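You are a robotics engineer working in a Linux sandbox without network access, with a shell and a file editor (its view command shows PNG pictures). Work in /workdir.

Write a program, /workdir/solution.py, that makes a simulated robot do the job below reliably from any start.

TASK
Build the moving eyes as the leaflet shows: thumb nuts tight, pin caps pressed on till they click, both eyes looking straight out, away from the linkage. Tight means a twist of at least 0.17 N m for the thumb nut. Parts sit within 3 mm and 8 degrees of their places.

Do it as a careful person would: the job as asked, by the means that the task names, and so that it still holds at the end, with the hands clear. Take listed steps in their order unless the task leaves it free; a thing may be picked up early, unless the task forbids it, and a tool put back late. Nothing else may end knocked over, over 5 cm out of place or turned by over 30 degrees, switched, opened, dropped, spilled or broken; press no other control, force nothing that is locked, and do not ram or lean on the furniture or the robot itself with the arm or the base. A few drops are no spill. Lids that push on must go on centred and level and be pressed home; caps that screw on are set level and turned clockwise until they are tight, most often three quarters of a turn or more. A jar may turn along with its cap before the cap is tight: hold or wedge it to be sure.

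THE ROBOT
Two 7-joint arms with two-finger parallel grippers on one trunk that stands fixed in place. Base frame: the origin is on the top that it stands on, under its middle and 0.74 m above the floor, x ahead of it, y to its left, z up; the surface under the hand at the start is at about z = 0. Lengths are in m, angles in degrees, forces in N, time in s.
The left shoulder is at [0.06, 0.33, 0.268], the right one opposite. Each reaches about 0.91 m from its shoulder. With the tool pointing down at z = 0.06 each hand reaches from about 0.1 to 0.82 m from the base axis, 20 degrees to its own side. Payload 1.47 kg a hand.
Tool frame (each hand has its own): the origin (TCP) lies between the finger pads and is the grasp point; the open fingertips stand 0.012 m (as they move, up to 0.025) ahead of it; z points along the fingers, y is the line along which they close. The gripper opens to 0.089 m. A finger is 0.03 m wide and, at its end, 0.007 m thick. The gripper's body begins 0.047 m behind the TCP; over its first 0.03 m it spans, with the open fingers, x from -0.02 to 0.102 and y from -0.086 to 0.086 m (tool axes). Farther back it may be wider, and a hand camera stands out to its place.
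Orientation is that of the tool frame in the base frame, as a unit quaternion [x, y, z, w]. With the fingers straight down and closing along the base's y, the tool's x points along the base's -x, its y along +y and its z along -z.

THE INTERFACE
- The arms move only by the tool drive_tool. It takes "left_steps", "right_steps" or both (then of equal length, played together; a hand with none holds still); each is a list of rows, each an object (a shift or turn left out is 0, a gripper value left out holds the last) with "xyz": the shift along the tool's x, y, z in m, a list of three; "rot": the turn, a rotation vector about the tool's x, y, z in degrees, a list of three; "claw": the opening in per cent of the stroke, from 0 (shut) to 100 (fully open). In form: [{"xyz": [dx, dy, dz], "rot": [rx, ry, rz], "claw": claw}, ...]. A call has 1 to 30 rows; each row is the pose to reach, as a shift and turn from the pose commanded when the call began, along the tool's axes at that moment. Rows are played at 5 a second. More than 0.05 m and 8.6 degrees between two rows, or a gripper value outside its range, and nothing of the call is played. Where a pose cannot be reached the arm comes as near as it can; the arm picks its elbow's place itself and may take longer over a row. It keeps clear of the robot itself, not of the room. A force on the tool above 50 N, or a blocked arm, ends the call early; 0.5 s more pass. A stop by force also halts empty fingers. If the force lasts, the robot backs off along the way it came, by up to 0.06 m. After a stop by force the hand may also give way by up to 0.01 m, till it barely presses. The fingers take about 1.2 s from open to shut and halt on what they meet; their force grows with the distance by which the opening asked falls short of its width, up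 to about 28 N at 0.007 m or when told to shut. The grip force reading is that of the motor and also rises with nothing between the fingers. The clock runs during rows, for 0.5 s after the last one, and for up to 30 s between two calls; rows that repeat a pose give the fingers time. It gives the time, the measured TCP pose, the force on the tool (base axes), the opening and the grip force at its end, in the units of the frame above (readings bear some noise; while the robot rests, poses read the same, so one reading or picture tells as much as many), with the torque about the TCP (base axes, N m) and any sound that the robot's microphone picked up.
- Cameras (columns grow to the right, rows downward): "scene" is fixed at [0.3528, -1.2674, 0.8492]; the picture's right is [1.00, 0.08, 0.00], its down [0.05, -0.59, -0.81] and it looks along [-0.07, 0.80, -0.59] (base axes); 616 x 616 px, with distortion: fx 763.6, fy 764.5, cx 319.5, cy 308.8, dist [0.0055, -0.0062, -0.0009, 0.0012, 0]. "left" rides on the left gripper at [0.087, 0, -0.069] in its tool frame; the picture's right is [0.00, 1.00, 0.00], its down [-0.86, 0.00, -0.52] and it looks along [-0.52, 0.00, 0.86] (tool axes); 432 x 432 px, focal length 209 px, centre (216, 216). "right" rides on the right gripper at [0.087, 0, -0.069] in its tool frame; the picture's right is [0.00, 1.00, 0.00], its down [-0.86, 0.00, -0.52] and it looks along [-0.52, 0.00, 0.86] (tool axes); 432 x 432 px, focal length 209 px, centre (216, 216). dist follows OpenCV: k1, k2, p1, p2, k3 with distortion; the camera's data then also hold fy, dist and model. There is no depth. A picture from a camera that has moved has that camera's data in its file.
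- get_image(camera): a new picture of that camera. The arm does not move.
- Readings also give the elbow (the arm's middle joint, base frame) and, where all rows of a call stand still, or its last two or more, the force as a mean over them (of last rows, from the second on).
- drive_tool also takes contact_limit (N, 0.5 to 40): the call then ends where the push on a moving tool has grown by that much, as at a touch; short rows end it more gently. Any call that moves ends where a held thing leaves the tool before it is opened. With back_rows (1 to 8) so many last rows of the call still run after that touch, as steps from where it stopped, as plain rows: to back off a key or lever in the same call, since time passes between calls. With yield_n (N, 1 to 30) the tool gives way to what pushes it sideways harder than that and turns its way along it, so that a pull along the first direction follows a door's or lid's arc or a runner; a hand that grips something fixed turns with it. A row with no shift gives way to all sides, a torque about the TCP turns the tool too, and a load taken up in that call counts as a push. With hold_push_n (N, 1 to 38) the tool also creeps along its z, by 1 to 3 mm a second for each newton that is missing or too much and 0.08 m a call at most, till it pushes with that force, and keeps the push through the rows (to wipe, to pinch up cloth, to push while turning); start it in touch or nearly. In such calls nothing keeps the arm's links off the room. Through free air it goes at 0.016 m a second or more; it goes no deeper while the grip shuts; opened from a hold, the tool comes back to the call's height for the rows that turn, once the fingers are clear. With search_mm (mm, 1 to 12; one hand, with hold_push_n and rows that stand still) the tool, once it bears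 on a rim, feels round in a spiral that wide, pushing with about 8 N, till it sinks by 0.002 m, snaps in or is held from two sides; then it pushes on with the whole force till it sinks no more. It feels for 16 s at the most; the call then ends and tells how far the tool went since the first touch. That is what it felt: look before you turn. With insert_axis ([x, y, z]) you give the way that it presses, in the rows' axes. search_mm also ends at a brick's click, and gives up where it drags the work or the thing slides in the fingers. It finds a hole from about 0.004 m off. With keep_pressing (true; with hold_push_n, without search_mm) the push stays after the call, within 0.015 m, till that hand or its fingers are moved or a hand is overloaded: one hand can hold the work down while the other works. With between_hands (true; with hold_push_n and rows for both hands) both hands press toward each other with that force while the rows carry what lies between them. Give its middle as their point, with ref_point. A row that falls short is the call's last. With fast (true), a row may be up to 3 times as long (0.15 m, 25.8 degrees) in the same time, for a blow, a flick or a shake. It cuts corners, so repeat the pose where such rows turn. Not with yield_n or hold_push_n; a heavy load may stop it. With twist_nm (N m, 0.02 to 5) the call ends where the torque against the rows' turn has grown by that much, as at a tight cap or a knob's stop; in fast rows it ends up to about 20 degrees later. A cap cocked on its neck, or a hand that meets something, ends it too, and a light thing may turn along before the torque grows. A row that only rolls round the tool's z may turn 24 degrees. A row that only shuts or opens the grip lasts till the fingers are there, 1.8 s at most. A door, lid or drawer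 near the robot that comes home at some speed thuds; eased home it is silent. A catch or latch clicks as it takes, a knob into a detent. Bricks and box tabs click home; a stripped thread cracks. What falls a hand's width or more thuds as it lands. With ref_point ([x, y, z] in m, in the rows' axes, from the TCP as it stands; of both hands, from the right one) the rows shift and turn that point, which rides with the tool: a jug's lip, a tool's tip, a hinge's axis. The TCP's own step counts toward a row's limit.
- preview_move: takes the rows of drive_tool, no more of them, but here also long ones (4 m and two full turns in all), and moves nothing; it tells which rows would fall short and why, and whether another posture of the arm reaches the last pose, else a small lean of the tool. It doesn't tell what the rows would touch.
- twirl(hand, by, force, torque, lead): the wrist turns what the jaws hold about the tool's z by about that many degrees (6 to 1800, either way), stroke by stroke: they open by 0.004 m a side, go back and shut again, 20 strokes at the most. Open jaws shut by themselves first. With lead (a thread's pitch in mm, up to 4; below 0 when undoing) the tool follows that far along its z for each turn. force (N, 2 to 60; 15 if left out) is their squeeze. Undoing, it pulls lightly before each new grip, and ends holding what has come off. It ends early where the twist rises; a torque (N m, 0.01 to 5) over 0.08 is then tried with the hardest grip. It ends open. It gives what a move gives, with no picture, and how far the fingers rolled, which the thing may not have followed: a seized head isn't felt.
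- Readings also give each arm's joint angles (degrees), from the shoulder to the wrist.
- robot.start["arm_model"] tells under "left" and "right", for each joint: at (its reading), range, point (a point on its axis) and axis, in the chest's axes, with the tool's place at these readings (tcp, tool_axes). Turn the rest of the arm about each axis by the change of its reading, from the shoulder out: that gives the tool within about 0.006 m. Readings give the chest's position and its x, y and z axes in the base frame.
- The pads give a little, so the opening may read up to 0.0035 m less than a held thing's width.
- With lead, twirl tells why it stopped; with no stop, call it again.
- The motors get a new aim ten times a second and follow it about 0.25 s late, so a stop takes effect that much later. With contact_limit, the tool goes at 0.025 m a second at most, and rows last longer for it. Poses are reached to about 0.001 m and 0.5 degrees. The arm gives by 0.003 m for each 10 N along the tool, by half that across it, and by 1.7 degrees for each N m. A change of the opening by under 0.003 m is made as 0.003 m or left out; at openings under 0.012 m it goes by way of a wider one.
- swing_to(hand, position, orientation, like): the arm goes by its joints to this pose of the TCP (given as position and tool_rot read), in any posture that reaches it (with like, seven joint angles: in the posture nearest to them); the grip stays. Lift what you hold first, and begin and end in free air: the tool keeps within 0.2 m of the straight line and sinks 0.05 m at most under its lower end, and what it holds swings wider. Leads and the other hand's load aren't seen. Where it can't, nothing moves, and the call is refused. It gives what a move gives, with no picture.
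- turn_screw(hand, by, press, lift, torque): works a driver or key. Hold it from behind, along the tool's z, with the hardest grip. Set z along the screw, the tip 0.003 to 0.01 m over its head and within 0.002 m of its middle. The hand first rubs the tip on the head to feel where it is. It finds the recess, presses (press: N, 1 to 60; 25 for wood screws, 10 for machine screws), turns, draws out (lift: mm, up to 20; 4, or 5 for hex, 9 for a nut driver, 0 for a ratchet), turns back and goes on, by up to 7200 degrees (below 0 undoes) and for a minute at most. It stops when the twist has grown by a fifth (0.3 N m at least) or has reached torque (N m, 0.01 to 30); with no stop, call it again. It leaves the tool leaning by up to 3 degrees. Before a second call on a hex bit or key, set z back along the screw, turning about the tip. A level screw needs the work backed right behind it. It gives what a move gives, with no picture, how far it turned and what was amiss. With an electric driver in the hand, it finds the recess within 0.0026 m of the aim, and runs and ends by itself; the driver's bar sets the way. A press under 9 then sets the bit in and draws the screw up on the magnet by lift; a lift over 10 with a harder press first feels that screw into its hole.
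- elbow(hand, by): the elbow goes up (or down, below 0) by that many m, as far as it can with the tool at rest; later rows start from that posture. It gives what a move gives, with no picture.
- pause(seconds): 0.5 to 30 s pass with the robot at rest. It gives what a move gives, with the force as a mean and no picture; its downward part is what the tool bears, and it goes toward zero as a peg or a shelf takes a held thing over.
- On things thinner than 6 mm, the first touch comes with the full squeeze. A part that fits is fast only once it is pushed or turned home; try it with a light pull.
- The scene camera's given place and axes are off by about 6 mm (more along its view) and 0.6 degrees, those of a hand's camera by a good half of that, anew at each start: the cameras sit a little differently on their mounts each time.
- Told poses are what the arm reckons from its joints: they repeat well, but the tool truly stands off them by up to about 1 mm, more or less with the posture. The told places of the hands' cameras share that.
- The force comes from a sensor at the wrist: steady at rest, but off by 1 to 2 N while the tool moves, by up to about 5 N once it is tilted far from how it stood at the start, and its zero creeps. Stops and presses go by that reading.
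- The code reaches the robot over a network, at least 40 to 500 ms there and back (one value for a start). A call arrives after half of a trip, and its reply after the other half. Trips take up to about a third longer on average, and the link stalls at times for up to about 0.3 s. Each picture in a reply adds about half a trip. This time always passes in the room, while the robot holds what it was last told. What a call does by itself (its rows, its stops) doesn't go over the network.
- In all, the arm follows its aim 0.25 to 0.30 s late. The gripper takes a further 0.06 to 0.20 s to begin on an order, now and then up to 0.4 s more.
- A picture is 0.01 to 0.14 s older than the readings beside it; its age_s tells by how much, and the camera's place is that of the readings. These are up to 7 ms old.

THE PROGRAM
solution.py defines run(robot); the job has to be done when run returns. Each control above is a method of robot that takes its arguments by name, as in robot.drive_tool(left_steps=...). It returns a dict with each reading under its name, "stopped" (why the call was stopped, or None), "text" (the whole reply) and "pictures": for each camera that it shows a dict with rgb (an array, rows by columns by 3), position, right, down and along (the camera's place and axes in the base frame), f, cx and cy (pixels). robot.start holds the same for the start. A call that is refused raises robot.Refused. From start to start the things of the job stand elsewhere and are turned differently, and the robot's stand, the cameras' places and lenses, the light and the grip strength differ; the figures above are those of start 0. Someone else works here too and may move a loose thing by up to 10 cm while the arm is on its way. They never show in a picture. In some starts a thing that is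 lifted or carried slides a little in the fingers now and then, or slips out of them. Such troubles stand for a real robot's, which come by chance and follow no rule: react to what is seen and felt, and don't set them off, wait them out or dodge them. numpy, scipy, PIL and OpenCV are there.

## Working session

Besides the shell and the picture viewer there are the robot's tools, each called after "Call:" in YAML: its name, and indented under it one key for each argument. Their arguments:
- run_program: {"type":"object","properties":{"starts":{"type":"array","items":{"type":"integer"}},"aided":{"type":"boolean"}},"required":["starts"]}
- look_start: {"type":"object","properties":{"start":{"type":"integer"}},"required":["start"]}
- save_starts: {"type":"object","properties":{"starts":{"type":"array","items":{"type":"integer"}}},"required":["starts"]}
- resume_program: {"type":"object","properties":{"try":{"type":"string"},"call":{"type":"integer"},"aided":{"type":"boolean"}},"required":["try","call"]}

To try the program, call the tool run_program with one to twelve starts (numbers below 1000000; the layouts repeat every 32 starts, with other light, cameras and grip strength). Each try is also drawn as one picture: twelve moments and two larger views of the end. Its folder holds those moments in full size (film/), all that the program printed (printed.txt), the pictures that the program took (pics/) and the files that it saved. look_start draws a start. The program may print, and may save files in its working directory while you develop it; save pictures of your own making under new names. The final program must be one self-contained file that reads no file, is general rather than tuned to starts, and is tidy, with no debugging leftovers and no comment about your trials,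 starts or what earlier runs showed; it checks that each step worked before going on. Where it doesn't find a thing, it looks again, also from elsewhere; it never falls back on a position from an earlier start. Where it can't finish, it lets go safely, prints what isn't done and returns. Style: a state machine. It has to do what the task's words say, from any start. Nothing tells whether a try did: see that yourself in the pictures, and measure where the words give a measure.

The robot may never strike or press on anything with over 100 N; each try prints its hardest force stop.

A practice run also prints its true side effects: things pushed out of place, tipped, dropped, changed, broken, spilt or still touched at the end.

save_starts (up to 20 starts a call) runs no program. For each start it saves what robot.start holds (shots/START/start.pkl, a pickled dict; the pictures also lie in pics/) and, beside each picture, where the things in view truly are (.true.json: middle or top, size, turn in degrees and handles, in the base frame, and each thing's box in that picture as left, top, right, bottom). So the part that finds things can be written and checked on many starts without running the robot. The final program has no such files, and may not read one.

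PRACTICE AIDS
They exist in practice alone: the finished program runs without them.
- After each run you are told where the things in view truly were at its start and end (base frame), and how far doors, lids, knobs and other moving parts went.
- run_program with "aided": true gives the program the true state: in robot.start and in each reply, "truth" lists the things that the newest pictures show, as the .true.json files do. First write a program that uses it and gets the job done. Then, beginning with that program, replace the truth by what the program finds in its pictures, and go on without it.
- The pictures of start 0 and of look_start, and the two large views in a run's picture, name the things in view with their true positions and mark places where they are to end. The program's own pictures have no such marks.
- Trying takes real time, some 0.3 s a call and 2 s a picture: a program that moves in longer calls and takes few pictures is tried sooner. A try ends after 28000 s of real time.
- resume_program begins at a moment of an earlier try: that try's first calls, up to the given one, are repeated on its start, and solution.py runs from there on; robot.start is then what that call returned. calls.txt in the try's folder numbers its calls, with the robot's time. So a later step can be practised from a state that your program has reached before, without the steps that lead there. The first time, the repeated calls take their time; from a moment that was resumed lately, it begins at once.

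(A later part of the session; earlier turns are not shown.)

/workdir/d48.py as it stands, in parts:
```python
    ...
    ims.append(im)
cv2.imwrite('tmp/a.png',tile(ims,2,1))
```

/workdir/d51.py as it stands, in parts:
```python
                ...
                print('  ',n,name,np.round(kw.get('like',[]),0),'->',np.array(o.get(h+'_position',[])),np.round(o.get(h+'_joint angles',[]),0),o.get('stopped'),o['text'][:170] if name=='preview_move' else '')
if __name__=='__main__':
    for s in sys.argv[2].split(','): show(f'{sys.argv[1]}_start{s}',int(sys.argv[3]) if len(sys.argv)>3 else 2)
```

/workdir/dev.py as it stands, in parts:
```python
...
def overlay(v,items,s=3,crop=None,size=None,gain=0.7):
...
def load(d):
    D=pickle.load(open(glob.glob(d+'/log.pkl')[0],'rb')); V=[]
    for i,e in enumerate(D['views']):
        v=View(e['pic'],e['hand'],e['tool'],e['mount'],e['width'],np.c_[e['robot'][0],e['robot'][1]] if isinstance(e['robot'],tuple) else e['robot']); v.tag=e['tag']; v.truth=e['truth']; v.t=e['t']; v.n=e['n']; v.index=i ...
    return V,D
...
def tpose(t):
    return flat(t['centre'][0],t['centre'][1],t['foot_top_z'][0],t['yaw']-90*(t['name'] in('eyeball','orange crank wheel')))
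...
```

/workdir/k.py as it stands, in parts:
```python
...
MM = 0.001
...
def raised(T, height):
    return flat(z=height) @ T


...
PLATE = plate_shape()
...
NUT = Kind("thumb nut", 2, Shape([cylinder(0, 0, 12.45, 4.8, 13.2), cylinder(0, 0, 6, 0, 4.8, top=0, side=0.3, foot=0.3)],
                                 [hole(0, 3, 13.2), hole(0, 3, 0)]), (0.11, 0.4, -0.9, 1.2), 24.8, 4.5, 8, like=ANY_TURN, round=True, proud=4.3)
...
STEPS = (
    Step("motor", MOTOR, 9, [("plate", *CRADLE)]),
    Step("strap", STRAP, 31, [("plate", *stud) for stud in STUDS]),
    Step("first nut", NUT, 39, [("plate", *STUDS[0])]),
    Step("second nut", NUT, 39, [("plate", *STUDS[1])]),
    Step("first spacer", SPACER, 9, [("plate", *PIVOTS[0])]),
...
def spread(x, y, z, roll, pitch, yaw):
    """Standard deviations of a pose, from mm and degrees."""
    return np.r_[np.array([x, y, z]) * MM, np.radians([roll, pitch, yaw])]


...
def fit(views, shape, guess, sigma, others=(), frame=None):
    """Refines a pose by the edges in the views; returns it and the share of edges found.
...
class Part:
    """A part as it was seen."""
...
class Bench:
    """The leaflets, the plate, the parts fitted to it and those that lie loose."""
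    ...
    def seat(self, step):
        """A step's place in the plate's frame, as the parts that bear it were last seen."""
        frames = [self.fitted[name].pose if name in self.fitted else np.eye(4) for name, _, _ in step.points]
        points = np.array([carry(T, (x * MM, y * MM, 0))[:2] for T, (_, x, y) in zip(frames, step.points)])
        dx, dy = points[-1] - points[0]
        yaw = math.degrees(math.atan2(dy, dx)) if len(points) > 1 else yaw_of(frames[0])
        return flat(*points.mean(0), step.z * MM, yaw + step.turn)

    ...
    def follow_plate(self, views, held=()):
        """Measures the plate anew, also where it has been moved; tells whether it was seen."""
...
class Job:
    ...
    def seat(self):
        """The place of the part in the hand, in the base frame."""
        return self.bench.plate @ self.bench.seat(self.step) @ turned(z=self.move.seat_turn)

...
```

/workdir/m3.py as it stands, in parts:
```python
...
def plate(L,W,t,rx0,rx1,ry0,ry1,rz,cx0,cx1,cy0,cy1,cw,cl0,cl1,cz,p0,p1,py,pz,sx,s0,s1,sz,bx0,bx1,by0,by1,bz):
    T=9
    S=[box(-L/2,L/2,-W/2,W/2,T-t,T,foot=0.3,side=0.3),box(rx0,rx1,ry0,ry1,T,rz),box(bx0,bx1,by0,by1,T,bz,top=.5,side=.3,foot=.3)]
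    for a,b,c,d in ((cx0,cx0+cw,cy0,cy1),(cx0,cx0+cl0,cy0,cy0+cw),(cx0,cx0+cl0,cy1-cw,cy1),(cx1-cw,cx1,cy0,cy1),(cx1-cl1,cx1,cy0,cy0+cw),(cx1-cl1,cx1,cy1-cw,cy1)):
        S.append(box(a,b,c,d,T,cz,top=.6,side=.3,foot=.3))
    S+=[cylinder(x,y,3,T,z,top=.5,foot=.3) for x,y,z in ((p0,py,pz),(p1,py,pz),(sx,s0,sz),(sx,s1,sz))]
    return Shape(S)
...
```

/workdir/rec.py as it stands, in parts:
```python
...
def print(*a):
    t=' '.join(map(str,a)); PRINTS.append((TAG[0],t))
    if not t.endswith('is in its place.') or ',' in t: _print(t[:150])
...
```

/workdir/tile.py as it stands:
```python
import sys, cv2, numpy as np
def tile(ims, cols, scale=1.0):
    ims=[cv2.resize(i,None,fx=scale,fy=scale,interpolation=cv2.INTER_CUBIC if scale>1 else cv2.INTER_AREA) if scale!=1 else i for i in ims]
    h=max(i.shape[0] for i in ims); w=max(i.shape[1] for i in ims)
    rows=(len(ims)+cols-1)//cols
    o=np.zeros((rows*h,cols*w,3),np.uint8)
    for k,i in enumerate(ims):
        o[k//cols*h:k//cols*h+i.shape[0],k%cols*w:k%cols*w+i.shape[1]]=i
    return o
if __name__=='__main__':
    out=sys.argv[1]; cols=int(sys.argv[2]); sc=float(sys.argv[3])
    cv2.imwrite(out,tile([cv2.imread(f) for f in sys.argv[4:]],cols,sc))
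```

```bash
cd /workdir && cat runs/028_start29/printed.txt | head -60; python3 ev.py 028_start29 '^[0-3]:|tighten' | head -120; cat dev.py
```

```text
motor, carry: the part slipped out of the left hand
motor, set_down: the left hand has no way to [ 0.308 -0.207  0.066]
motor, insert: the gear motor does not go down
motor, insert: the gear motor does not go down
strap, approach: the motor strap is not where it was
strap, grasp: the motor strap is not where it was
first nut, run_down: the nut is not on its stud
The second nut is tight.
The first nut is tight.
first lever, grasp: the part slipped out of the left hand
first lever, carry: the left hand has no way to [0.375 0.142 0.095]
first lever, set_down: the left hand has no way to [0.479 0.353 0.1  ]
first lever, set_down: the left hand has no way to [0.467 0.434 0.1  ]
first lever, set_down: the left hand has no way to [0.473 0.408 0.1  ]
first lever, set_down: the left hand has no way to [0.473 0.408 0.1  ]
first lever, set_down: the left hand has no way to [0.473 0.408 0.1  ]
first lever, set_down: the left hand has no way to [0.473 0.408 0.1  ]
first lever, set_down: the left hand has no way to [0.473 0.408 0.1  ]
first lever, set_down: the left hand has no way to [0.473 0.408 0.1  ]
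first lever, set_down: the left hand has no way to [0.473 0.408 0.1  ]
first lever, set_down: the left hand has no way to [0.473 0.408 0.1  ]
first lever, set_down: the left hand has no way to [0.473 0.408 0.1  ]
first lever, set_down: the left hand has no way to [0.473 0.408 0.1  ]
first lever, set_down: the left hand has no way to [0.473 0.408 0.1  ]
first lever, set_down: the left hand has no way to [0.473 0.408 0.1  ]
first lever, set_down: the left hand has no way to [0.467 0.434 0.1  ]
first lever, set_down: the left hand has no way to [0.473 0.408 0.1  ]
first lever, set_down: the left hand has no way to [0.473 0.408 0.1  ]
first lever, set_down: the left hand has no way to [0.473 0.408 0.1  ]
first lever, set_down: the left hand has no way to [0.473 0.408 0.1  ]
first lever, set_down: the left hand has no way to [0.473 0.408 0.1  ]
first lever, set_down: the left hand has no way to [0.473 0.408 0.1  ]
first lever, set_down: the left hand has no way to [0.473 0.408 0.1  ]
Not done: first lever, second lever, crank, tie bar, link, first lever's cap, second lever's cap, tie bar's cap, crank's cap, first eye, second eye.
real 1363s robot 1587s calls 781 pics 135
0:orient n0-10 v0-6 real10 cpu1 dt8 
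0:find_plate n10-10 v6-6 real2 cpu1 dt0 
0:calibrate n10-25 v6-10 real25 cpu2 dt32 
0:calibrate n25-42 v10-14 real27 cpu3 dt30 
0:review n42-42 v14-14 real12 cpu5 dt0 
0:survey n42-47 v14-15 real9 cpu0 dt12 
0:survey n47-52 v15-16 real8 cpu1 dt9 
0:survey n52-60 v16-17 real10 cpu0 dt14 
0:survey n60-64 v17-18 real6 cpu1 dt9 
0:survey n64-68 v18-19 real5 cpu1 dt8 
0:survey n68-74 v19-20 real5 cpu0 dt8 
0:survey n74-79 v20-21 real6 cpu1 dt8 
0:survey n79-83 v21-22 real4 cpu0 dt7 
0:survey n83-93 v22-23 real14 cpu0 dt18 
0:survey n93-93 v23-23 real0 cpu0 dt0 
0:choose n93-93 v23-23 real0 cpu0 dt0 l turn180 lean0 hold-4 st0 sc0.94 [ 0.438 -0.133]  
0:approach n93-104 v23-24 real14 cpu0 dt20 
0:grasp n104-109 v24-25 real8 cpu0 dt11 
0:carry n109-111 v25-25 real7 cpu0 dt6 Trouble('the part slipped out of the left hand')
0:recover n111-113 v25-26 real2 cpu0 dt2 
0:choose n113-113 v26-26 real0 cpu0 dt0 l turn180 lean0 hold-4 st0 sc0.94 [ 0.438 -0.133]  
0:hunt n113-126 v26-29 real23 cpu6 dt22 
0:rescue n126-135 v29-29 real21 cpu1 dt28 
0:set_down n135-135 v29-29 real1 cpu0 dt0 NoWay('the left hand has no way to [ 0.308 -0.207  0.066]')
0:recover n135-136 v29-29 real2 cpu0 dt2 
0:set_down n136-149 v29-30 real23 cpu1 dt23 
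0:choose n149-149 v30-30 real0 cpu0 dt0 l turnNone leanNone holdNone stNone sc1.00 [ 0.294 -0.034] [0.56 0.36] 
0:hunt n149-163 v30-33 real18 cpu4 dt24 
0:rescue n163-171 v33-33 real36 cpu14 dt37 
0:set_down n171-182 v33-34 real17 cpu0 dt23 
0:choose n182-182 v34-34 real0 cpu0 dt0 l turnNone leanNone holdNone stNone sc0.39 [0.572 0.383] [0.58 0.51] 
0:hunt n182-198 v34-37 real16 cpu4 dt27 
0:choose n198-198 v37-37 real0 cpu0 dt0 l turn0 lean0 hold-4 st0 sc0.86 [0.58 0.51]  
0:approach n198-204 v37-38 real6 cpu0 dt13 
0:grasp n204-209 v38-39 real6 cpu0 dt11 
0:carry n209-215 v39-40 real7 cpu0 dt8 
0:aim n215-218 v40-41 real5 cpu0 dt5 
0:insert n218-232 v41-41 real20 cpu0 dt22 
0:carry n232-235 v41-42 real2 cpu0 dt2 
0:aim n235-238 v42-43 real4 cpu0 dt5 
0:insert n238-252 v43-43 real27 cpu0 dt23 
0:carry n252-255 v43-44 real3 cpu0 dt2 
0:aim n255-258 v44-45 real6 cpu0 dt5 
0:insert n258-272 v45-45 real27 cpu0 dt22 Trouble('the gear motor does not go down')
0:recover n272-273 v45-45 real2 cpu0 dt2 
0:set_down n273-281 v45-46 real18 cpu0 dt16 
0:choose n281-281 v46-46 real0 cpu0 dt0 l turn180 lean0 hold-4 st0 sc0.91 [0.361 0.471]  
0:approach n281-286 v46-47 real6 cpu0 dt9 
0:grasp n286-291 v47-48 real8 cpu0 dt10 
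0:carry n291-296 v48-49 real11 cpu0 dt8 
0:aim n296-299 v49-50 real6 cpu0 dt5 
0:insert n299-313 v50-50 real39 cpu0 dt32 
0:carry n313-316 v50-51 real3 cpu0 dt2 
0:aim n316-319 v51-52 real6 cpu0 dt5 
0:insert n319-333 v52-52 real21 cpu0 dt21 
0:carry n333-336 v52-53 real2 cpu0 dt2 
0:aim n336-339 v53-54 real4 cpu0 dt5 
0:insert n339-353 v54-54 real23 cpu0 dt21 Trouble('the gear motor does not go down')
0:recover n353-354 v54-54 real2 cpu0 dt2 
0:set_down n354-362 v54-55 real15 cpu0 dt14 
0:choose n362-362 v55-55 real0 cpu0 dt0 l turn180 lean0 hold-4 st0 sc0.92 [0.358 0.47 ]  
0:approach n362-366 v55-56 real3 cpu0 dt4 
0:grasp n366-371 v56-57 real7 cpu0 dt11 
0:carry n371-376 v57-58 real7 cpu0 dt6 
0:aim n376-379 v58-59 real5 cpu0 dt5 
0:insert n379-384 v59-59 real15 cpu0 dt16 
0:release n384-386 v59-59 real2 cpu0 dt3 
0:verify n386-387 v59-60 real1 cpu0 dt0 
1:choose n387-387 v60-60 real0 cpu0 dt0 r turn0 lean0 hold0 st0 sc0.65 [ 0.338 -0.386]  
1:approach n387-396 v60-61 real10 cpu0 dt16 Trouble('the motor strap is not where it was')
1:recover n396-398 v61-62 real1 cpu0 dt2 
1:choose n398-398 v62-62 real0 cpu0 dt0 
1:search n398-404 v62-63 real5 cpu0 dt9 
1:choose n404-404 v63-63 real0 cpu0 dt0 r turn180 lean0 hold0 st180 sc0.92 [ 0.338 -0.168]  
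1:approach n404-409 v63-64 real4 cpu0 dt7 
1:grasp n409-412 v64-65 real3 cpu0 dt5 Trouble('the motor strap is not where it was')
1:recover n412-414 v65-66 real2 cpu0 dt2 
1:choose n414-414 v66-66 real0 cpu0 dt0 l turn0 lean0 hold0 st180 sc0.74 [ 0.265 -0.162]  
1:approach n414-423 v66-67 real9 cpu0 dt15 
1:grasp n423-428 v67-68 real6 cpu0 dt9 
1:carry n428-433 v68-69 real5 cpu0 dt5 
1:aim n433-436 v69-70 real4 cpu0 dt4 
1:insert n436-446 v70-70 real27 cpu0 dt36 
1:release n446-448 v70-70 real2 cpu0 dt3 
1:verify n448-449 v70-71 real1 cpu0 dt0 
2:choose n449-449 v71-71 real2 cpu2 dt0 r turn345 lean0 hold0 st225 sc0.98 [ 0.273 -0.097]  
2:approach n449-457 v71-72 real9 cpu0 dt16 
2:grasp n457-462 v72-73 real5 cpu0 dt9 
2:carry n462-466 v73-74 real4 cpu0 dt5 
2:aim n466-469 v74-75 real3 cpu0 dt4 
2:insert n469-471 v75-75 real14 cpu0 dt11 
2:run_down n471-474 v75-76 real11 cpu0 dt11 Trouble('the nut is not on its stud')
2:recover n474-476 v76-77 real1 cpu0 dt2 
2:choose n476-476 v77-77 real0 cpu0 dt0 r turn345 lean0 hold0 st225 sc0.98 [ 0.273 -0.097]  
2:hunt n476-489 v77-80 real15 cpu4 dt23 
2:resume n489-496 v80-81 real9 cpu1 dt19 
2:run_down n496-541 v81-96 real174 cpu1 dt172 
2:release n541-543 v96-96 real1 cpu0 dt4 
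2:verify n543-544 v96-97 real0 cpu0 dt0 
3:choose n544-544 v97-97 real0 cpu0 dt0 r turn210 lean0 hold0 st0.0 sc0.00 [0.19  0.092]  
3:inspect n544-558 v97-100 real13 cpu2 dt22 
3:choose n558-558 v100-100 real2 cpu2 dt0 l turn105 lean0 hold0 st315 sc0.97 [ 0.429 -0.225]  
3:approach n558-569 v100-101 real11 cpu1 dt20 
3:grasp n569-574 v101-102 real6 cpu0 dt10 
3:carry n574-579 v102-103 real5 cpu0 dt6 
3:aim n579-582 v103-104 real4 cpu0 dt4 
3:insert n582-584 v104-104 real12 cpu0 dt8 
3:run_down n584-607 v104-111 real105 cpu0 dt102 
3:release n607-609 v111-111 real1 cpu0 dt3 
3:verify n609-610 v111-112 real1 cpu0 dt0 
4:tighten n610-620 v112-113 real20 cpu1 dt26 
4:tighten n620-636 v113-114 real28 cpu1 dt37 
from k import *
import pickle,time
from tile import tile
np.set_printoptions(precision=3,suppress=True,linewidth=200)
MOUNT0=pose((0.0867,0,-0.0694),np.array([[0,1,0],unit([-0.856,0,-0.517]),unit([-0.517,0,0.856])]).T)
def mkview(e,mount=MOUNT0,src='tool'):
    p=e['pic']; C=pose(p['position'],Rotation.from_matrix(np.array([p['right'],p['down'],p['along']]).T).as_matrix())
    T=C@inverse(MOUNT0)
    if src=='tool': T[:3,3]=e['tools'][e['hand']][:3,3]
    return View(p,T,mount,e['widths'][e['hand']])
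def overlay(v,items,s=3,crop=None,size=None,gain=0.7):
    im=(255*(v.rgb[...,::-1]/230.).clip(0,1)**gain).astype(np.uint8)
    pts=[]
    for k,(shape,T) in enumerate(items):
        sm=visible_edges(v,shape,T,items[:k]+items[k+1:]); pts.append(v.project(carry(T,sm[:,:3])))
    if crop=='auto':
        P=v.project(carry(items[0][1],items[0][0].corners)); c=(P.min(0)+P.max(0))/2; r=(P.max(0)-P.min(0)).max()/2*1.15+5
        size=size or 300; s=size/2/r; o=c-r; W=H=size
    else: o=np.array([-.5,-.5]); W=int(432*s); H=int(360*s)
    im=cv2.warpAffine(im,np.array([[s,0,-s*o[0]],[0,s,-s*o[1]]]),(W,H),flags=cv2.INTER_CUBIC)
    for k,P in enumerate(pts):
        for p in (P-o)*s: cv2.circle(im,(int(p[0]*8),int(p[1]*8)),8,[(0,255,0),(255,0,255),(255,255,0)][min(k,2)],-1,cv2.LINE_AA,3)
    return im
def bundle(groups,builder,params,free,fitmount=True,psig=2.0,its=(6,5,4,3,3,2,2,2,1.5,1.5,1.5,1.5),tsig=None,vsig=None):
    """groups: list of [views,T]; each has own pose. Shared mount per call."""
    P=dict(params); P0=dict(params); G=len(groups); nf=len(free)
    tsig=spread(10,10,2,0.3,0.3,10) if tsig is None else tsig
    T0=[g[1].copy() for g in groups]
    for reach in its:
        sh=builder(**P); shs=[builder(**{**P,k:P[k]+1e-3}) for k in free]
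        n=nf+6+6*G; A=np.zeros((n,n)); b=np.zeros(n); stats=[]
        for gi,g in enumerate(groups):
            for v in g[0]:
                T=g[1]; eye=carry(inverse(T),v.eye); S=sh.samples(eye); idx=np.flatnonzero(sh.facing(S,eye))
                idx=idx[v.unhidden(carry(T,S[idx,:3]),g[2] if len(g)>2 else ())]; idx=idx[~sh.hides(eye,S[idx,:3],-0.12e-3)]
                if not len(idx): continue
                r,Js,Jc,w,c=match_edges(v,S[idx],T,reach)
                J=np.zeros((len(r),n))
                for j,s2 in enumerate(shs):
                    S2=s2.samples(eye)
                    if len(S2)==len(S): J[:,j]=((S2[idx,:3]-S[idx,:3])*Js[:,:3]).sum(1)/1e-3
                if fitmount: J[:,nf:nf+6]=Jc
                J[:,nf+6+6*gi:nf+12+6*gi]=Js
                ww=w*c*robust(r,reach); A+=(J.T*ww)@J; b+=(J.T*ww)@r; stats.append((np.sqrt((w*c*r*r).sum()/(w*c).sum()),(w*c*np.exp(-(r/1.2)**2)).sum()/w.sum()))
            sl=slice(nf+6+6*gi,nf+12+6*gi); A[sl,sl]+=np.diag(1/tsig**2); b[sl]-=step_between(T0[gi],g[1])/tsig**2
        A[:nf,:nf]+=np.eye(nf)/psig**2; b[:nf]-=np.array([P[k]-P0[k] for k in free])/psig**2
        A[nf:nf+6,nf:nf+6]+=np.diag(1/spread(3,3,3,1,1,1)**2)
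        d=np.linalg.solve(A,b)
        for j,k in enumerate(free): P[k]+=d[j]
        for gi,g in enumerate(groups):
            g[1]=g[1]@nudge(d[nf+6+6*gi:nf+12+6*gi])
            for v in g[0]: v.mount=v.mount@nudge(d[nf:nf+6])
    sd=np.sqrt(np.diag(np.linalg.inv(A)))
    print(' '.join(f'{k}={P[k]:.2f}({sd[j]:.2f})' for j,k in enumerate(free))); print('rms,support',np.mean(stats,0))
    return P
def tri(obs):
    A=np.zeros((3,3));b=np.zeros(3)
    for v,p in obs:
        d=unit(v.rays(np.array(p,float))); M=np.eye(3)-np.outer(d,d); A+=M; b+=M@v.eye
    return np.linalg.solve(A,b)
import glob
def load(d):
    D=pickle.load(open(glob.glob(d+'/log.pkl')[0],'rb')); V=[]
    for i,e in enumerate(D['views']):
        v=View(e['pic'],e['hand'],e['tool'],e['mount'],e['width'],np.c_[e['robot'][0],e['robot'][1]] if isinstance(e['robot'],tuple) else e['robot']); v.tag=e['tag']; v.truth=e['truth']; v.t=e['t']; v.n=e['n']; v.index=i; V.append(v)
    return V,D
NAMES={'gear motor':MOTOR,'motor strap':STRAP,'thumb nut':NUT,'white spacer':SPACER,'blue eye lever':LEVER,'orange crank wheel':CRANK,'red tie bar':TIE,'green link':LINK,'pin cap':CAP,'eyeball':EYE}
def tpose(t):
    return flat(t['centre'][0],t['centre'][1],t['foot_top_z'][0],t['yaw']-90*(t['name'] in('eyeball','orange crank wheel')))
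def all_truth(V):
    T=[]
    for v in V:
        for t in v.truth or []:
            if not any(u['name']==t['name'] and np.hypot(u['centre'][0]-t['centre'][0],u['centre'][1]-t['centre'][1])<0.003 for u in T): T.append(t)
    return T
SURVEYS=sorted(glob.glob('runs/014_*'))+['runs/012_start0','runs/012_start15']
```

```bash
cd /workdir && python3 ev.py 028_start29 '^[1-3]:(insert|run_down|verify)|tighten' full | cut -c1-230 | head -110; python3 err.py 028_start29 '^[0-4]:(verify|tighten|aim|carry)' 'motor|strap|nut' | cut -c1-260
```

```text
1:insert n436-446 v70-70 real27 cpu0 dt36 
    437 drive l {'left_steps': 16, 'contact_limit': 3} [0.1909 0.0601 0.0729] F [0.3, 0.2, -1.2] w 0.0181 stopped in row 12 (left hand): the force on the tool changed by as much as was asked; the commanded pose now lies on the row
    438 drive l {'left_steps': 16, 'contact_limit': 3} [0.1909 0.0603 0.0729] F [0.2, 0.3, -1.2] w 0.0181 stopped in row 14 (left hand): the force on the tool changed by as much as was asked; the commanded pose now lies on the row
    439 drive l {'left_steps': 16, 'contact_limit': 3} [0.191  0.0604 0.0727] F [0.5, 0.2, -0.9] w 0.0181 stopped in row 14 (left hand): the force on the tool changed by as much as was asked; the commanded pose now lies on the row
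    440 drive l {'left_steps': 16, 'contact_limit': 3} [0.191  0.0606 0.0726] F [0.8, 0.0, -0.9] w 0.0181 stopped in row 15 (left hand): the force on the tool changed by as much as was asked; the commanded pose now lies on the row
    441 drive l {'left_steps': 16, 'contact_limit': 3} [0.1904 0.0602 0.0731] F [0.7, 0.5, -1.0] w 0.0181 stopped in row 15 (left hand): the force on the tool changed by as much as was asked; the commanded pose now lies on the row
    442 drive l {'left_steps': 16, 'contact_limit': 3} [0.191  0.0603 0.0726] F [0.8, 0.0, -0.8] w 0.0181 stopped in row 15 (left hand): the force on the tool changed by as much as was asked; the commanded pose now lies on the row
    443 drive l {'left_steps': 16, 'contact_limit': 3} [0.1911 0.0605 0.0728] F [0.9, 0.4, -0.8] w 0.0181 stopped in row 14 (left hand): the force on the tool changed by as much as was asked; the commanded pose now lies on the row
    444 drive l {'left_steps': 16, 'contact_limit': 3} [0.1904 0.0584 0.0738] F [0.5, -0.1, -0.8] w 0.0181 stopped in row 11 (left hand): the force on the tool changed by as much as was asked; the commanded pose now lies on the ro
    445 drive l {'left_steps': 16, 'contact_limit': 3} [0.1914 0.0619 0.0711] F [1.1, -0.8, -1.3] w 0.0181  
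    446 drive l {'left_steps': 12, 'contact_limit': 5} [0.1913 0.0619 0.0577] F [0.9, -1.2, -0.6] w 0.0181 stopped in row 11 (left hand): the force on the tool changed by as much as was asked; the commanded pose now lies on the ro
1:verify n448-449 v70-71 real1 cpu0 dt0 
2:insert n469-471 v75-75 real14 cpu0 dt11 
    470 drive r {'right_steps': 7, 'contact_limit': 5} [0.1894 0.0925 0.0748] F [0.5, 0.8, 0.3] w 0.0244 stopped in row 6 (right hand): the force on the tool changed by as much as was asked; the commanded pose now lies on the row'
    471 drive r {'right_steps': 5, 'hold_push_n': 8, 'search_mm': 3, 'insert_axis': [-0.0005223410887309413, 0.00193126111350712, 0.9999979986931465]} [0.1898 0.0918 0.074 ] F [0.1, 0.0, 0.9] w 0.0244 stopped in row 5 (right hand)
2:run_down n471-474 v75-76 real11 cpu0 dt11 Trouble('the nut is not on its stud')
    472 twirl r {'by': 150, 'lead': 1.0, 'torque': 0.25} [0.1911 0.0933 0.0735] F [0.5, -0.2, 0.0] w 0.0376  
    473 drive r {'right_steps': 7} [0.1914 0.0932 0.0729] F [-0.1, -0.2, -0.3] w 0.0376  
2:run_down n496-541 v81-96 real174 cpu1 dt172 
    497 twirl r {'by': 150, 'lead': 1.0, 'torque': 0.25} [0.1907 0.093  0.0736] F [0.3, -0.1, 0.0] w 0.0376  
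    498 drive r {'right_steps': 7} [0.1907 0.0928 0.0737] F [0.1, -0.1, -0.1] w 0.0376  
    500 twirl r {'by': 150, 'lead': 1.0, 'torque': 0.25} [0.1904 0.0921 0.0742] F [0.1, 0.1, -0.1] w 0.0376  
    501 drive r {'right_steps': 7} [0.1902 0.0917 0.0738] F [-0.3, -0.1, -0.1] w 0.0376  
    503 twirl r {'by': 150, 'lead': 1.0, 'torque': 0.25} [0.1908 0.0932 0.0738] F [0.1, -0.2, -0.4] w 0.0376  
    504 drive r {'right_steps': 7} [0.1911 0.0932 0.0741] F [0.4, -0.3, -0.1] w 0.0376  
    506 twirl r {'by': 150, 'lead': 1.0, 'torque': 0.25} [0.19   0.0917 0.0739] F [0.1, 0.0, -0.1] w 0.0376  
    507 drive r {'right_steps': 7} [0.1895 0.0919 0.0743] F [0.3, 0.0, -0.3] w 0.0376  
    509 twirl r {'by': 150, 'lead': 1.0, 'torque': 0.25} [0.1911 0.0932 0.0732] F [0.3, 0.2, 0.0] w 0.0376  
    510 drive r {'right_steps': 7} [0.191  0.0931 0.0735] F [0.1, -0.2, 0.1] w 0.0376  
    512 twirl r {'by': 150, 'lead': 1.0, 'torque': 0.25} [0.1901 0.092  0.0733] F [0.3, 0.5, -0.3] w 0.0376  
    513 drive r {'right_steps': 7} [0.1904 0.0925 0.0739] F [-0.1, 0.4, 0.0] w 0.0376  
    515 twirl r {'by': 150, 'lead': 1.0, 'torque': 0.25} [0.1911 0.0929 0.0733] F [0.3, 0.2, -0.3] w 0.0376  
    516 drive r {'right_steps': 7} [0.1915 0.0932 0.0731] F [0.4, -0.1, -0.4] w 0.0376  
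    518 twirl r {'by': 150, 'lead': 1.0, 'torque': 0.25} [0.1901 0.0917 0.0727] F [0.3, 0.3, -0.2] w 0.0376  
    519 drive r {'right_steps': 7} [0.19   0.0923 0.0728] F [0.6, 0.3, -0.1] w 0.0376  
    521 twirl r {'by': 150, 'lead': 1.0, 'torque': 0.25} [0.191  0.0933 0.0726] F [0.2, 0.0, -0.1] w 0.0376  
    522 drive r {'right_steps': 7} [0.1913 0.0931 0.0729] F [0.2, 0.2, -0.1] w 0.0376  
    524 twirl r {'by': 150, 'lead': 1.0, 'torque': 0.25} [0.1902 0.092  0.0723] F [0.2, 0.1, -0.2] w 0.0376  
    525 drive r {'right_steps': 7} [0.1901 0.0919 0.0726] F [0.2, 0.3, -0.2] w 0.0376  
    527 twirl r {'by': 150, 'lead': 1.0, 'torque': 0.25} [0.1911 0.0934 0.0722] F [0.3, 0.0, 0.1] w 0.0376  
    528 drive r {'right_steps': 7} [0.1912 0.0933 0.0725] F [0.3, 0.2, -0.1] w 0.0376  
    530 twirl r {'by': 150, 'lead': 1.0, 'torque': 0.25} [0.1903 0.0917 0.0718] F [0.4, 0.3, 0.0] w 0.0376  
    531 drive r {'right_steps': 7} [0.1905 0.0916 0.0721] F [0.5, 0.4, 0.0] w 0.0376  
    533 twirl r {'by': 150, 'lead': 1.0, 'torque': 0.25} [0.1911 0.0931 0.0719] F [0.3, 0.0, 0.0] w 0.0372  
    534 drive r {'right_steps': 7} [0.1914 0.0926 0.0723] F [0.4, 0.9, -0.5] w 0.0372  
    536 twirl r {'by': 150, 'lead': 1.0, 'torque': 0.25} [0.1904 0.0919 0.0718] F [0.3, 0.2, -0.2] w 0.0372  
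    537 drive r {'right_steps': 7} [0.1898 0.0926 0.072 ] F [0.1, 0.3, -0.2] w 0.0372  
    539 twirl r {'by': 150, 'lead': 1.0, 'torque': 0.25} [0.1909 0.0928 0.0717] F [0.0, 0.5, 0.2] w 0.0372  
    540 drive r {'right_steps': 7} [0.1911 0.0925 0.0718] F [-0.1, 0.3, 0.1] w 0.0372  
2:verify n543-544 v96-97 real0 cpu0 dt0 
3:insert n582-584 v104-104 real12 cpu0 dt8 
    583 drive l {'left_steps': 8, 'contact_limit': 5} [0.1906 0.0327 0.0747] F [-0.1, -0.6, -0.2] w 0.0244 stopped in row 5 (left hand): the force on the tool changed by as much as was asked; the commanded pose now lies on the row
    584 drive l {'left_steps': 5, 'hold_push_n': 8, 'search_mm': 3, 'insert_axis': [-0.002459633832253373, -0.003732409422135906, 0.9999900096107546]} [0.1904 0.0328 0.074 ] F [0.0, -0.6, -0.3] w 0.0244 stopped in row 5 (left hand
3:run_down n584-607 v104-111 real105 cpu0 dt102 
    585 twirl l {'by': 150, 'lead': 1.0, 'torque': 0.25} [0.1905 0.033  0.0735] F [0.2, -0.8, -0.9] w 0.0376  
    586 drive l {'left_steps': 7} [0.1906 0.0329 0.0732] F [-0.2, -0.6, -0.7] w 0.0376  
    588 twirl l {'by': 150, 'lead': 1.0, 'torque': 0.25} [0.1906 0.0332 0.0729] F [0.1, -0.7, -0.6] w 0.0376  
    589 drive l {'left_steps': 7} [0.1911 0.0329 0.0733] F [-0.2, -0.8, -0.4] w 0.0376  
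    591 twirl l {'by': 150, 'lead': 1.0, 'torque': 0.25} [0.1905 0.0326 0.073 ] F [0.1, -0.8, -0.7] w 0.0376  
    592 drive l {'left_steps': 7} [0.1907 0.0328 0.0733] F [0.1, -0.6, -0.6] w 0.0376  
    594 twirl l {'by': 150, 'lead': 1.0, 'torque': 0.25} [0.1905 0.033  0.0727] F [0.0, -0.8, -0.5] w 0.0376  
    595 drive l {'left_steps': 7} [0.1901 0.0326 0.0725] F [-0.1, -1.0, -0.4] w 0.0376  
    597 twirl l {'by': 150, 'lead': 1.0, 'torque': 0.25} [0.1904 0.0327 0.0718] F [-0.2, -0.8, -0.5] w 0.0376  
    598 drive l {'left_steps': 7} [0.19   0.0331 0.0722] F [-0.2, -0.5, -1.4] w 0.0376  
    600 twirl l {'by': 150, 'lead': 1.0, 'torque': 0.25} [0.1904 0.0331 0.0716] F [-0.3, -0.9, -0.6] w 0.0376  
    601 drive l {'left_steps': 7} [0.1908 0.033  0.0721] F [-0.4, -0.6, -0.6] w 0.0376  
    603 twirl l {'by': 150, 'lead': 1.0, 'torque': 0.25} [0.1904 0.0324 0.0715] F [-0.3, -0.8, -0.7] w 0.0376  
    604 drive l {'left_steps': 7} [0.1904 0.0322 0.0717] F [-0.1, -0.9, -0.6] w 0.0376  
    606 twirl l {'by': 150, 'lead': 1.0, 'torque': 0.25} [0.1914 0.033  0.0713] F [-0.3, -0.9, -0.8] w 0.0376 the twist at the wrist rose to the torque asked for 
    607 drive l {'left_steps': 4} [0.1914 0.0327 0.0713] F [-0.1, -1.3, -1.3] w 0.0376  
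3:verify n609-610 v111-112 real1 cpu0 dt0 
4:tighten n610-620 v112-113 real20 cpu1 dt26 
    611 swing l {'position': [0.1904971837078545, 0.03267779469304399, 0.10323884629899963], 'like': [66.27850744944097, -15.93639387054609, 0.0, 156.26168104127726, 0.07119403315147466, 39.64239268895043, 126.08750540451496], 'or
    613 drive l {'left_steps': 3} [0.1908 0.0329 0.1034] F [-0.1, -1.0, -0.6] w 0.0416  
    614 drive l {'left_steps': 1} [0.1908 0.0329 0.1034] F [-0.3, -1.1, -0.6] w 0.0363  
    616 drive l {'left_steps': 3} [0.1909 0.0325 0.0884] F [-0.2, -1.0, -0.9] w 0.0363  
    617 drive l {'left_steps': 8, 'contact_limit': 6} [0.1905 0.0324 0.0687] F [-0.2, -1.3, -0.6] w 0.0363  
    618 twirl l {'by': 150, 'lead': 1.0, 'torque': 0.25} [0.1904 0.0328 0.0677] F [-0.2, -1.1, -0.8] w 0.0372 the twist at the wrist rose to the torque asked for 
    619 drive l {'left_steps': 1} [0.1905 0.0329 0.0677] F [-0.3, -1.1, -0.9] w 0.0372  
    620 drive l {'left_steps': 3} [0.1902 0.0331 0.1031] F [-0.2, -1.2, -0.9] w 0.0372  
4:tighten n620-636 v113-114 real28 cpu1 dt37 
    621 drive l {'left_steps': 1} [0.1905 0.0328 0.1239] F [0.0, -1.2, -0.9] w 0.0372  
    622 swing l {'position': [0.17950767808133491, 0.055276005507202575, 0.13009521205740235], 'like': [66.4870417373178, -25.616322655346828, 0.0, 158.8209475411351, -0.0010723469765397953, 46.79286043083229, 125.70097729047234],
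    623 swing l {'position': [0.11574941054537236, -0.005391265846446058, 0.39141672156016866], 'like': [81.0, -25.25, -0.2, 114.35, -0.3, 90.9, 108.15], 'orientation': [0.9716803776965409, 0.23629148787186646, 0.00188461773443939
    624 swing l {'position': [0.04374873872855023, 0.1432840819059515, 0.6058876613849671], 'like': [95.0, -25.0, 0.0, 70.0, 0.0, 135.0, 90.0], 'orientation': [0.9990479816669414, -0.0436248442293591, 5.595345166926937e-05, 1.2743
    625 swing r {'position': [0.06581397326019184, -0.00967749874737256, 0.4138427897808886], 'like': [88.29287839140929, -27.751622962953046, 0.4, 112.46406840820308, 0.29626411271068104, 95.13782898897836, 62.38368769846992], 'o
    626 swing r {'position': [0.09239836716568617, -0.03286894599581114, 0.1701566665721032], 'like': [83.7857567828186, -30.40324592590609, 0.0, 154.92813681640615, -0.007471774578637902, 55.475657977956715, 35.867375396939835], 
    627 swing r {'position': [0.19095020569137913, 0.0922246087828556, 0.16323549363737674], 'like': [72.78563873355552, -0.586545016418448, 6.65424030709405e-05, 128.87674910684936, -0.0032125016350447733, 51.73082975498726, -17.
    629 drive r {'right_steps': 4} [0.1909 0.0925 0.103 ] F [0.3, 0.1, -0.1] w 0.0888  
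    630 drive r {'right_steps': 1} [0.1907 0.0927 0.1029] F [0.4, 0.3, 0.2] w 0.0367  
    632 drive r {'right_steps': 3} [0.1902 0.0932 0.089 ] F [0.2, 0.6, 0.4] w 0.0367  
    633 drive r {'right_steps': 8, 'contact_limit': 6} [0.1897 0.0927 0.0688] F [0.5, 0.3, 0.1] w 0.0367  
    634 twirl r {'by': 150, 'lead': 1.0, 'torque': 0.25} [0.1901 0.0927 0.0687] F [0.4, 0.5, 0.5] w 0.0376 the twist at the wrist rose to the torque asked for 
    635 drive r {'right_steps': 1} [0.1901 0.0927 0.0686] F [0.3, 0.6, 0.4] w 0.0376  
    636 drive r {'right_steps': 3} [0.1899 0.0924 0.1043] F [0.3, 0.2, 0.2] w 0.0376  
39 0:carry l plate [ 0.3 -0.3 -0.6] 0.1 tilt0.06 | held [ 1.8 -0.4  4.2] 0.0 inhand [-1.5  0.5 34.7]
40 0:aim l plate [ 0.4 -0.3 -0.4] 0.1 tilt0.08 | held [ 1.9 -0.5  4.3] 0.8 inhand [-1.5  0.5 34.7]
41 0:carry l plate [-0.1 -0.5 -0.3] 0.1 tilt0.07 | held [ 1.6 -0.5  4.1] 0.2 inhand [-1.6  0.6 34.8]
42 0:aim l plate [ 0.  -0.2 -0.7] 0.1 tilt0.06 | held [ 1.5 -0.3  4.3] 0.8 inhand [-1.6  0.6 34.7]
43 0:carry l plate [ 0.2 -0.5 -0.5] 0.1 tilt0.08 | held [ 2.4 -1.1  4.2] 0.3 inhand [-1.6  0.7 34.7]
44 0:aim l plate [ 0.2 -0.2 -0.5] 0.2 tilt0.07 | held [ 1.4 -0.9  4.6] 0.3 inhand [-1.6  0.6 34.6]
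48 0:carry l plate [ 1.  -0.2 -0.4] -0.0 tilt0.05 | held [-0.9 -0.6  6.1] 0.6 inhand [ 6.  -0.2 34. ]
49 0:aim l plate [ 0.8  0.  -0.5] 0.0 tilt0.10 | held [-1.8 -0.2  5.4] 0.1 inhand [ 6.1 -0.4 33.9]
50 0:carry l plate [ 1.  -0.4 -0.4] -0.4 tilt0.03 | held [-1.4 -0.9  7.6] 0.4 inhand [ 5.8 -0.4 33.9]
51 0:aim l plate [ 0.7 -0.2 -0.5] -0.4 tilt0.07 | held [-1.5 -0.1  4.4] 0.2 inhand [ 5.1 -0.3 34.1]
52 0:carry l plate [ 0.9 -0.5 -0.2] 0.2 tilt0.04 | held [-0.9 -0.3  4.3] 0.5 inhand [ 4.4 -0.3 34. ]
53 0:aim l plate [ 0.7 -0.3 -0.8] 0.3 tilt0.08 | held [-1.4 -0.3  5.1] 0.1 inhand [ 4.8 -0.3 34. ]
57 0:carry l plate [ 0.9 -0.2 -0.5] 0.2 tilt0.04 | held [ 0.9 -0.1  0.3] -0.6 inhand [ 3.5 -0.  35.2]
58 0:aim l plate [ 0.6 -0.4 -0.6] 0.3 tilt0.08 | held [ 1.  -0.3 -0.5] -0.5 inhand [ 3.5 -0.  35.2]
59 0:verify l plate [ 0.8 -0.6 -0.5] 0.3 tilt0.07 | motor [ 0.6 -1.  -0.4] 0.5
68 1:carry l plate [ 0.7  0.3 -0.9] 0.2 tilt0.03 | held [1.4 0.4 0.1] 0.3 inhand [-0.4 -0.8 27.1] | motor [ 0.5 -0.1 -0.9] 0.5
69 1:aim l plate [-0.  -1.1  0.1] 0.4 tilt0.13 | held [1.3 0.1 0.2] 0.7 inhand [-0.5 -0.9 27.1] | motor [-0.1 -1.6  0.3] 0.7
70 1:verify l plate [ 0.3  0.3 -0.8] 0.2 tilt0.09 | motor [-0.   0.1 -0.8] 0.4 | strap [ 0.3  0.9 -0.8] 0.2
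73 2:carry r plate [-2.  -0.3 -0.3] 0.3 tilt0.03 | held [-0.5  0.2  0.3] 1.2 inhand [-0.2 -0.1 29.2] | motor [-2.2 -0.8 -0.2] 0.6 | strap [-1.9  0.  -0.2] 0.4
74 2:aim r plate [-1.9 -0.3 -0.2] 0.3 tilt0.05 | held [-0.8 -0.5  0.3] 0.8 inhand [-0.3 -0.1 29.3] | motor [-2.1 -0.7 -0.2] 0.5 | strap [-1.8  0.2 -0.1] 0.3
96 2:verify r plate [-1.5 -0.3 -0.4] 0.1 tilt0.04 | motor [-0.9 -1.4 -0.4] 0.3 | strap [-1.6 -0.6  1.6] -0.9 | first nut [-0.8 -1.   0.6] -1.9
102 3:carry l plate [-0.5 -0.5 -0.4] 0.1 tilt0.03 | held [-0.7 -0.4  0.3] 7.0 inhand [-0.3 -0.1 30.4] | motor [ 0.2 -1.7 -0.4] 0.3 | strap [-0.5 -0.8  1.6] -0.9 | first nut [ 0.3 -1.2  0.6] -1.9
103 3:aim l plate [-0.6 -0.3 -0.6] 0.0 tilt0.07 | held [-0.6 -0.9 -0.9] 3.0 inhand [-0.4 -0.2 30.5] | motor [ 0.  -1.4 -0.6] 0.3 | strap [-0.7 -0.5  1.4] -0.9 | first nut [ 0.1 -0.9  0.4] -2.0
111 3:verify l plate [ 0.2 -0.2 -0.4] -0.1 tilt0.06 | motor [-0.3 -1.1 -0.4] 0.1 | strap [-1.  -1.1  1.6] 0.9 | first nut [-0.1 -0.6  0.6] -2.1 | second nut [-1.4 -1.8 -3.3] 6.9
112 4:tighten l plate [ 0.6  0.2 -0.4] -0.1 tilt0.02 | motor [ 0.2 -0.8 -0.4] 0.2 | strap [-0.5 -0.9  1.6] 1.0 | first nut [ 0.4 -0.4  0.6] -2.1 | second nut [-0.9 -1.6 -3.4] 6.9
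113 4:tighten r plate [-0.5  0.2  0.1] -0.2 tilt0.03 | motor [-1.1 -0.7  0.1] 0.1 | strap [-1.8 -0.7  2.1] 0.9 | first nut [-0.8 -0.2  1.1] -2.2 | second nut [-2.2 -1.4 -2.9] -5.2
116 4:carry l plate [ 0.4 -0.4 -0.3] -0.2 tilt0.06 | held [ 0.3 -0.2  0.3] 5.7 inhand [ 0.5  0.  30.1] | motor [-0.1 -1.3 -0.3] 0.1 | strap [-0.8 -1.3  1.7] 0.8 | first nut [ 0.2 -0.7  0.7] -0.2 | second nut [-1.3 -1.9 -3.2] -5.2
117 4:aim l plate [ 0.3 -0.2 -0.2] -0.2 tilt0.07 | held [-0.1  0.  -0.2] 5.7 inhand [ 0.5 -0.1 30.1] | motor [-0.3 -1.  -0.2] 0.1 | strap [-1.  -1.   1.8] 0.8 | first nut [ 0.  -0.5  0.8] -0.2 | second nut [-1.4 -1.7 -3.1] -5.2
118 4:verify l plate [ 0.2 -0.1 -0.3] -0.2 tilt0.07 | motor [-0.3 -1.  -0.2] 0.0 | strap [-1.  -0.9  1.8] 0.8 | first nut [-0.  -0.4  0.8] -0.2 | second nut [-1.5 -1.6 -3.2] -5.2
```

```bash
cd /workdir && cat > d53.py <<'EOF'
import sys
from dev import *
# gap estimates in run_down against the truth
def go(d,show=False):
    V,D=load(d); ims=[]; out={}
    for v in V:
        if 'run_down' not in v.tag: continue
        s=D['views'][v.index]['before']; k=int(v.tag.split(':')[0]); st=STEPS[k]
        b=Bench(D['extra']['floor'],D['extra']['tints'],[]); b.plate=s['plate']
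        b.fitted={n:Part([x for x in STEPS if x.name==n][0].kind,T) for n,T in s['fitted'].items()}
        b.follow_plate([v]); seat=b.plate@b.seat(st)
        t=min([t for t in v.truth if t['name']=='thumb nut'],key=lambda t:np.linalg.norm(np.array(t['centre'][:2])-seat[:2,3]),default=None)
        tg=(t['foot_top_z'][1]*1000-52.2) if t else np.nan
        P=[tpose(t) for t in v.truth or [] if 'plate' in t['name']]
        g=out.get(k,[(0,4.3,0)])[-1][1]-0.417
        T,sup=fit([v],NUT.shape,raised(seat,g*MM),spread(0.2,0.2,3,0.3,0.3,0.01))
        out.setdefault(k,[]).append((tg,(T[2,3]-seat[2,3])/MM,sup))
        if show: ims.append(overlay(v,[(NUT.shape,T),(PLATE,b.plate)],crop='auto',size=300))
    for k,o in out.items(): print(d[5:],k,' '.join(f'{a:.1f}/{b:.1f}({c:.2f})' for a,b,c in o[-16 if show else -3:]),len(o))
    if show: cv2.imwrite('tmp/a.png',tile(ims[:20],5,1))
if __name__=='__main__':
    if len(sys.argv)>2: go('runs/'+sys.argv[1],True)
    else:
        for d in sorted(glob.glob('runs/'+sys.argv[1]+'*')):
            try: go(d)
            except Exception as e: print(d,repr(e))
EOF
python3 d53.py 028_start29 s; python3 d53.py 028; python3 d53.py 024
```

```text
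028_start29 2 5.8/4.9(0.22) 4.8/6.3(0.56) 4.8/6.1(0.58) 3.8/5.5(0.59) 3.8/5.2(0.59) 2.8/3.3(0.72) 2.8/4.3(0.60) 2.8/3.9(0.59) 1.8/3.3(0.56) 1.8/3.1(0.60) 0.8/2.7(0.59) 0.8/2.3(0.58) 0.8/1.8(0.57) -0.2/1.5(0.62) -0.2/1.5(0.58) -1.2/0.6(0.59) 16
028_start29 3 5.8/5.5(0.85) 4.8/5.3(0.86) 4.8/4.8(0.87) 3.8/4.4(0.86) 3.8/3.9(0.87) 2.8/3.6(0.85) 2.8/3.2(0.85) 7
028_start0 2 0.8/1.3(0.72) 0.8/0.9(0.78) 0.8/0.4(0.76) 13
028_start0 3 0.8/1.3(0.81) 0.8/0.9(0.81) 0.8/0.5(0.81) 13
028_start16 2 0.8/1.4(0.87) 0.8/1.0(0.85) 0.8/0.7(0.86) 13
028_start20 2 0.8/1.5(0.83) 0.8/1.1(0.81) -0.2/0.6(0.83) 13
028_start20 3 0.8/1.5(0.79) 0.8/1.1(0.82) 0.8/0.5(0.83) 13
028_start22 2 0.8/1.3(0.68) 0.8/1.0(0.73) 0.8/0.5(0.70) 13
028_start22 3 0.8/1.5(0.56) 0.8/0.6(0.64) -0.2/-0.4(0.67) 14
028_start26 2 0.8/1.4(0.73) 0.8/0.9(0.73) 0.8/0.4(0.73) 13
028_start26 3 0.8/1.5(0.73) 0.8/1.1(0.76) 0.8/0.6(0.76) 13
028_start27 2 0.8/1.2(0.65) 0.8/0.8(0.65) -0.2/0.5(0.67) 14
028_start27 3 0.8/1.1(0.83) 0.8/0.9(0.84) -0.2/0.5(0.81) 14
028_start28 2 0.8/1.4(0.80) 0.8/1.0(0.84) 0.8/0.6(0.82) 13
028_start28 3 0.8/1.1(0.74) 0.8/0.8(0.75) -0.2/0.3(0.73) 14
028_start29 2 -0.2/1.5(0.62) -0.2/1.5(0.58) -1.2/0.6(0.59) 16
028_start29 3 3.8/3.9(0.87) 2.8/3.6(0.85) 2.8/3.2(0.85) 7
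028_start31 2 0.8/1.4(0.76) 0.8/0.9(0.71) -0.2/0.6(0.78) 13
028_start31 3 0.8/1.4(0.80) 0.8/1.0(0.81) 0.8/0.6(0.81) 13
028_start5 2 0.8/1.4(0.77) 0.8/0.9(0.72) 0.8/0.6(0.76) 13
028_start5 3 0.8/1.4(0.77) 0.8/1.0(0.77) -0.2/0.6(0.77) 13
024_start1 2 0.8/1.7(0.68) 0.8/1.2(0.71) 0.8/0.7(0.75) 13
024_start1 3 0.8/1.1(0.73) 0.8/0.7(0.72) -0.2/0.4(0.74) 14
024_start13 2 0.8/1.5(0.86) 0.8/1.1(0.86) -0.2/0.7(0.85) 13
024_start13 3 0.8/1.7(0.73) 0.8/1.2(0.71) -0.2/0.2(0.73) 14
024_start14 2 0.8/1.1(0.61) -0.2/0.8(0.59) -0.2/0.3(0.58) 14
024_start14 3 0.8/2.3(0.53) -0.2/1.8(0.57) -0.2/0.5(0.50) 15
024_start16 2 0.8/1.3(0.84) 0.8/0.9(0.85) -0.2/0.4(0.84) 14
024_start19 2 0.8/1.5(0.78) 0.8/1.0(0.78) 0.8/0.6(0.78) 13
024_start19 3 0.8/1.1(0.78) 0.8/0.7(0.79) -0.2/0.3(0.78) 14
024_start22 2 1.8/1.4(0.60) 0.8/1.0(0.59) 0.8/0.9(0.62) 12
024_start22 3 0.8/1.1(0.74) 0.8/0.7(0.72) -0.2/0.4(0.72) 14
024_start23 2 0.8/1.1(0.67) 0.8/0.8(0.69) 0.8/0.4(0.69) 13
024_start23 3 0.8/0.8(0.71) 0.8/0.8(0.67) 0.8/0.2(0.69) 13
024_start24 2 0.8/1.5(0.82) 0.8/1.2(0.83) -0.2/0.7(0.83) 13
024_start24 3 0.8/1.0(0.67) 0.8/1.0(0.70) -0.2/0.4(0.67) 13
024_start25 2 0.8/1.3(0.64) 0.8/0.9(0.65) 0.8/0.5(0.66) 13
024_start25 3 0.8/1.0(0.68) -0.2/0.8(0.65) -0.2/0.2(0.65) 15
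024_start5 2 0.8/1.4(0.78) 0.8/1.0(0.76) 0.8/0.6(0.77) 13
024_start5 3 0.8/1.1(0.76) 0.8/0.8(0.76) -0.2/0.3(0.78) 14
```

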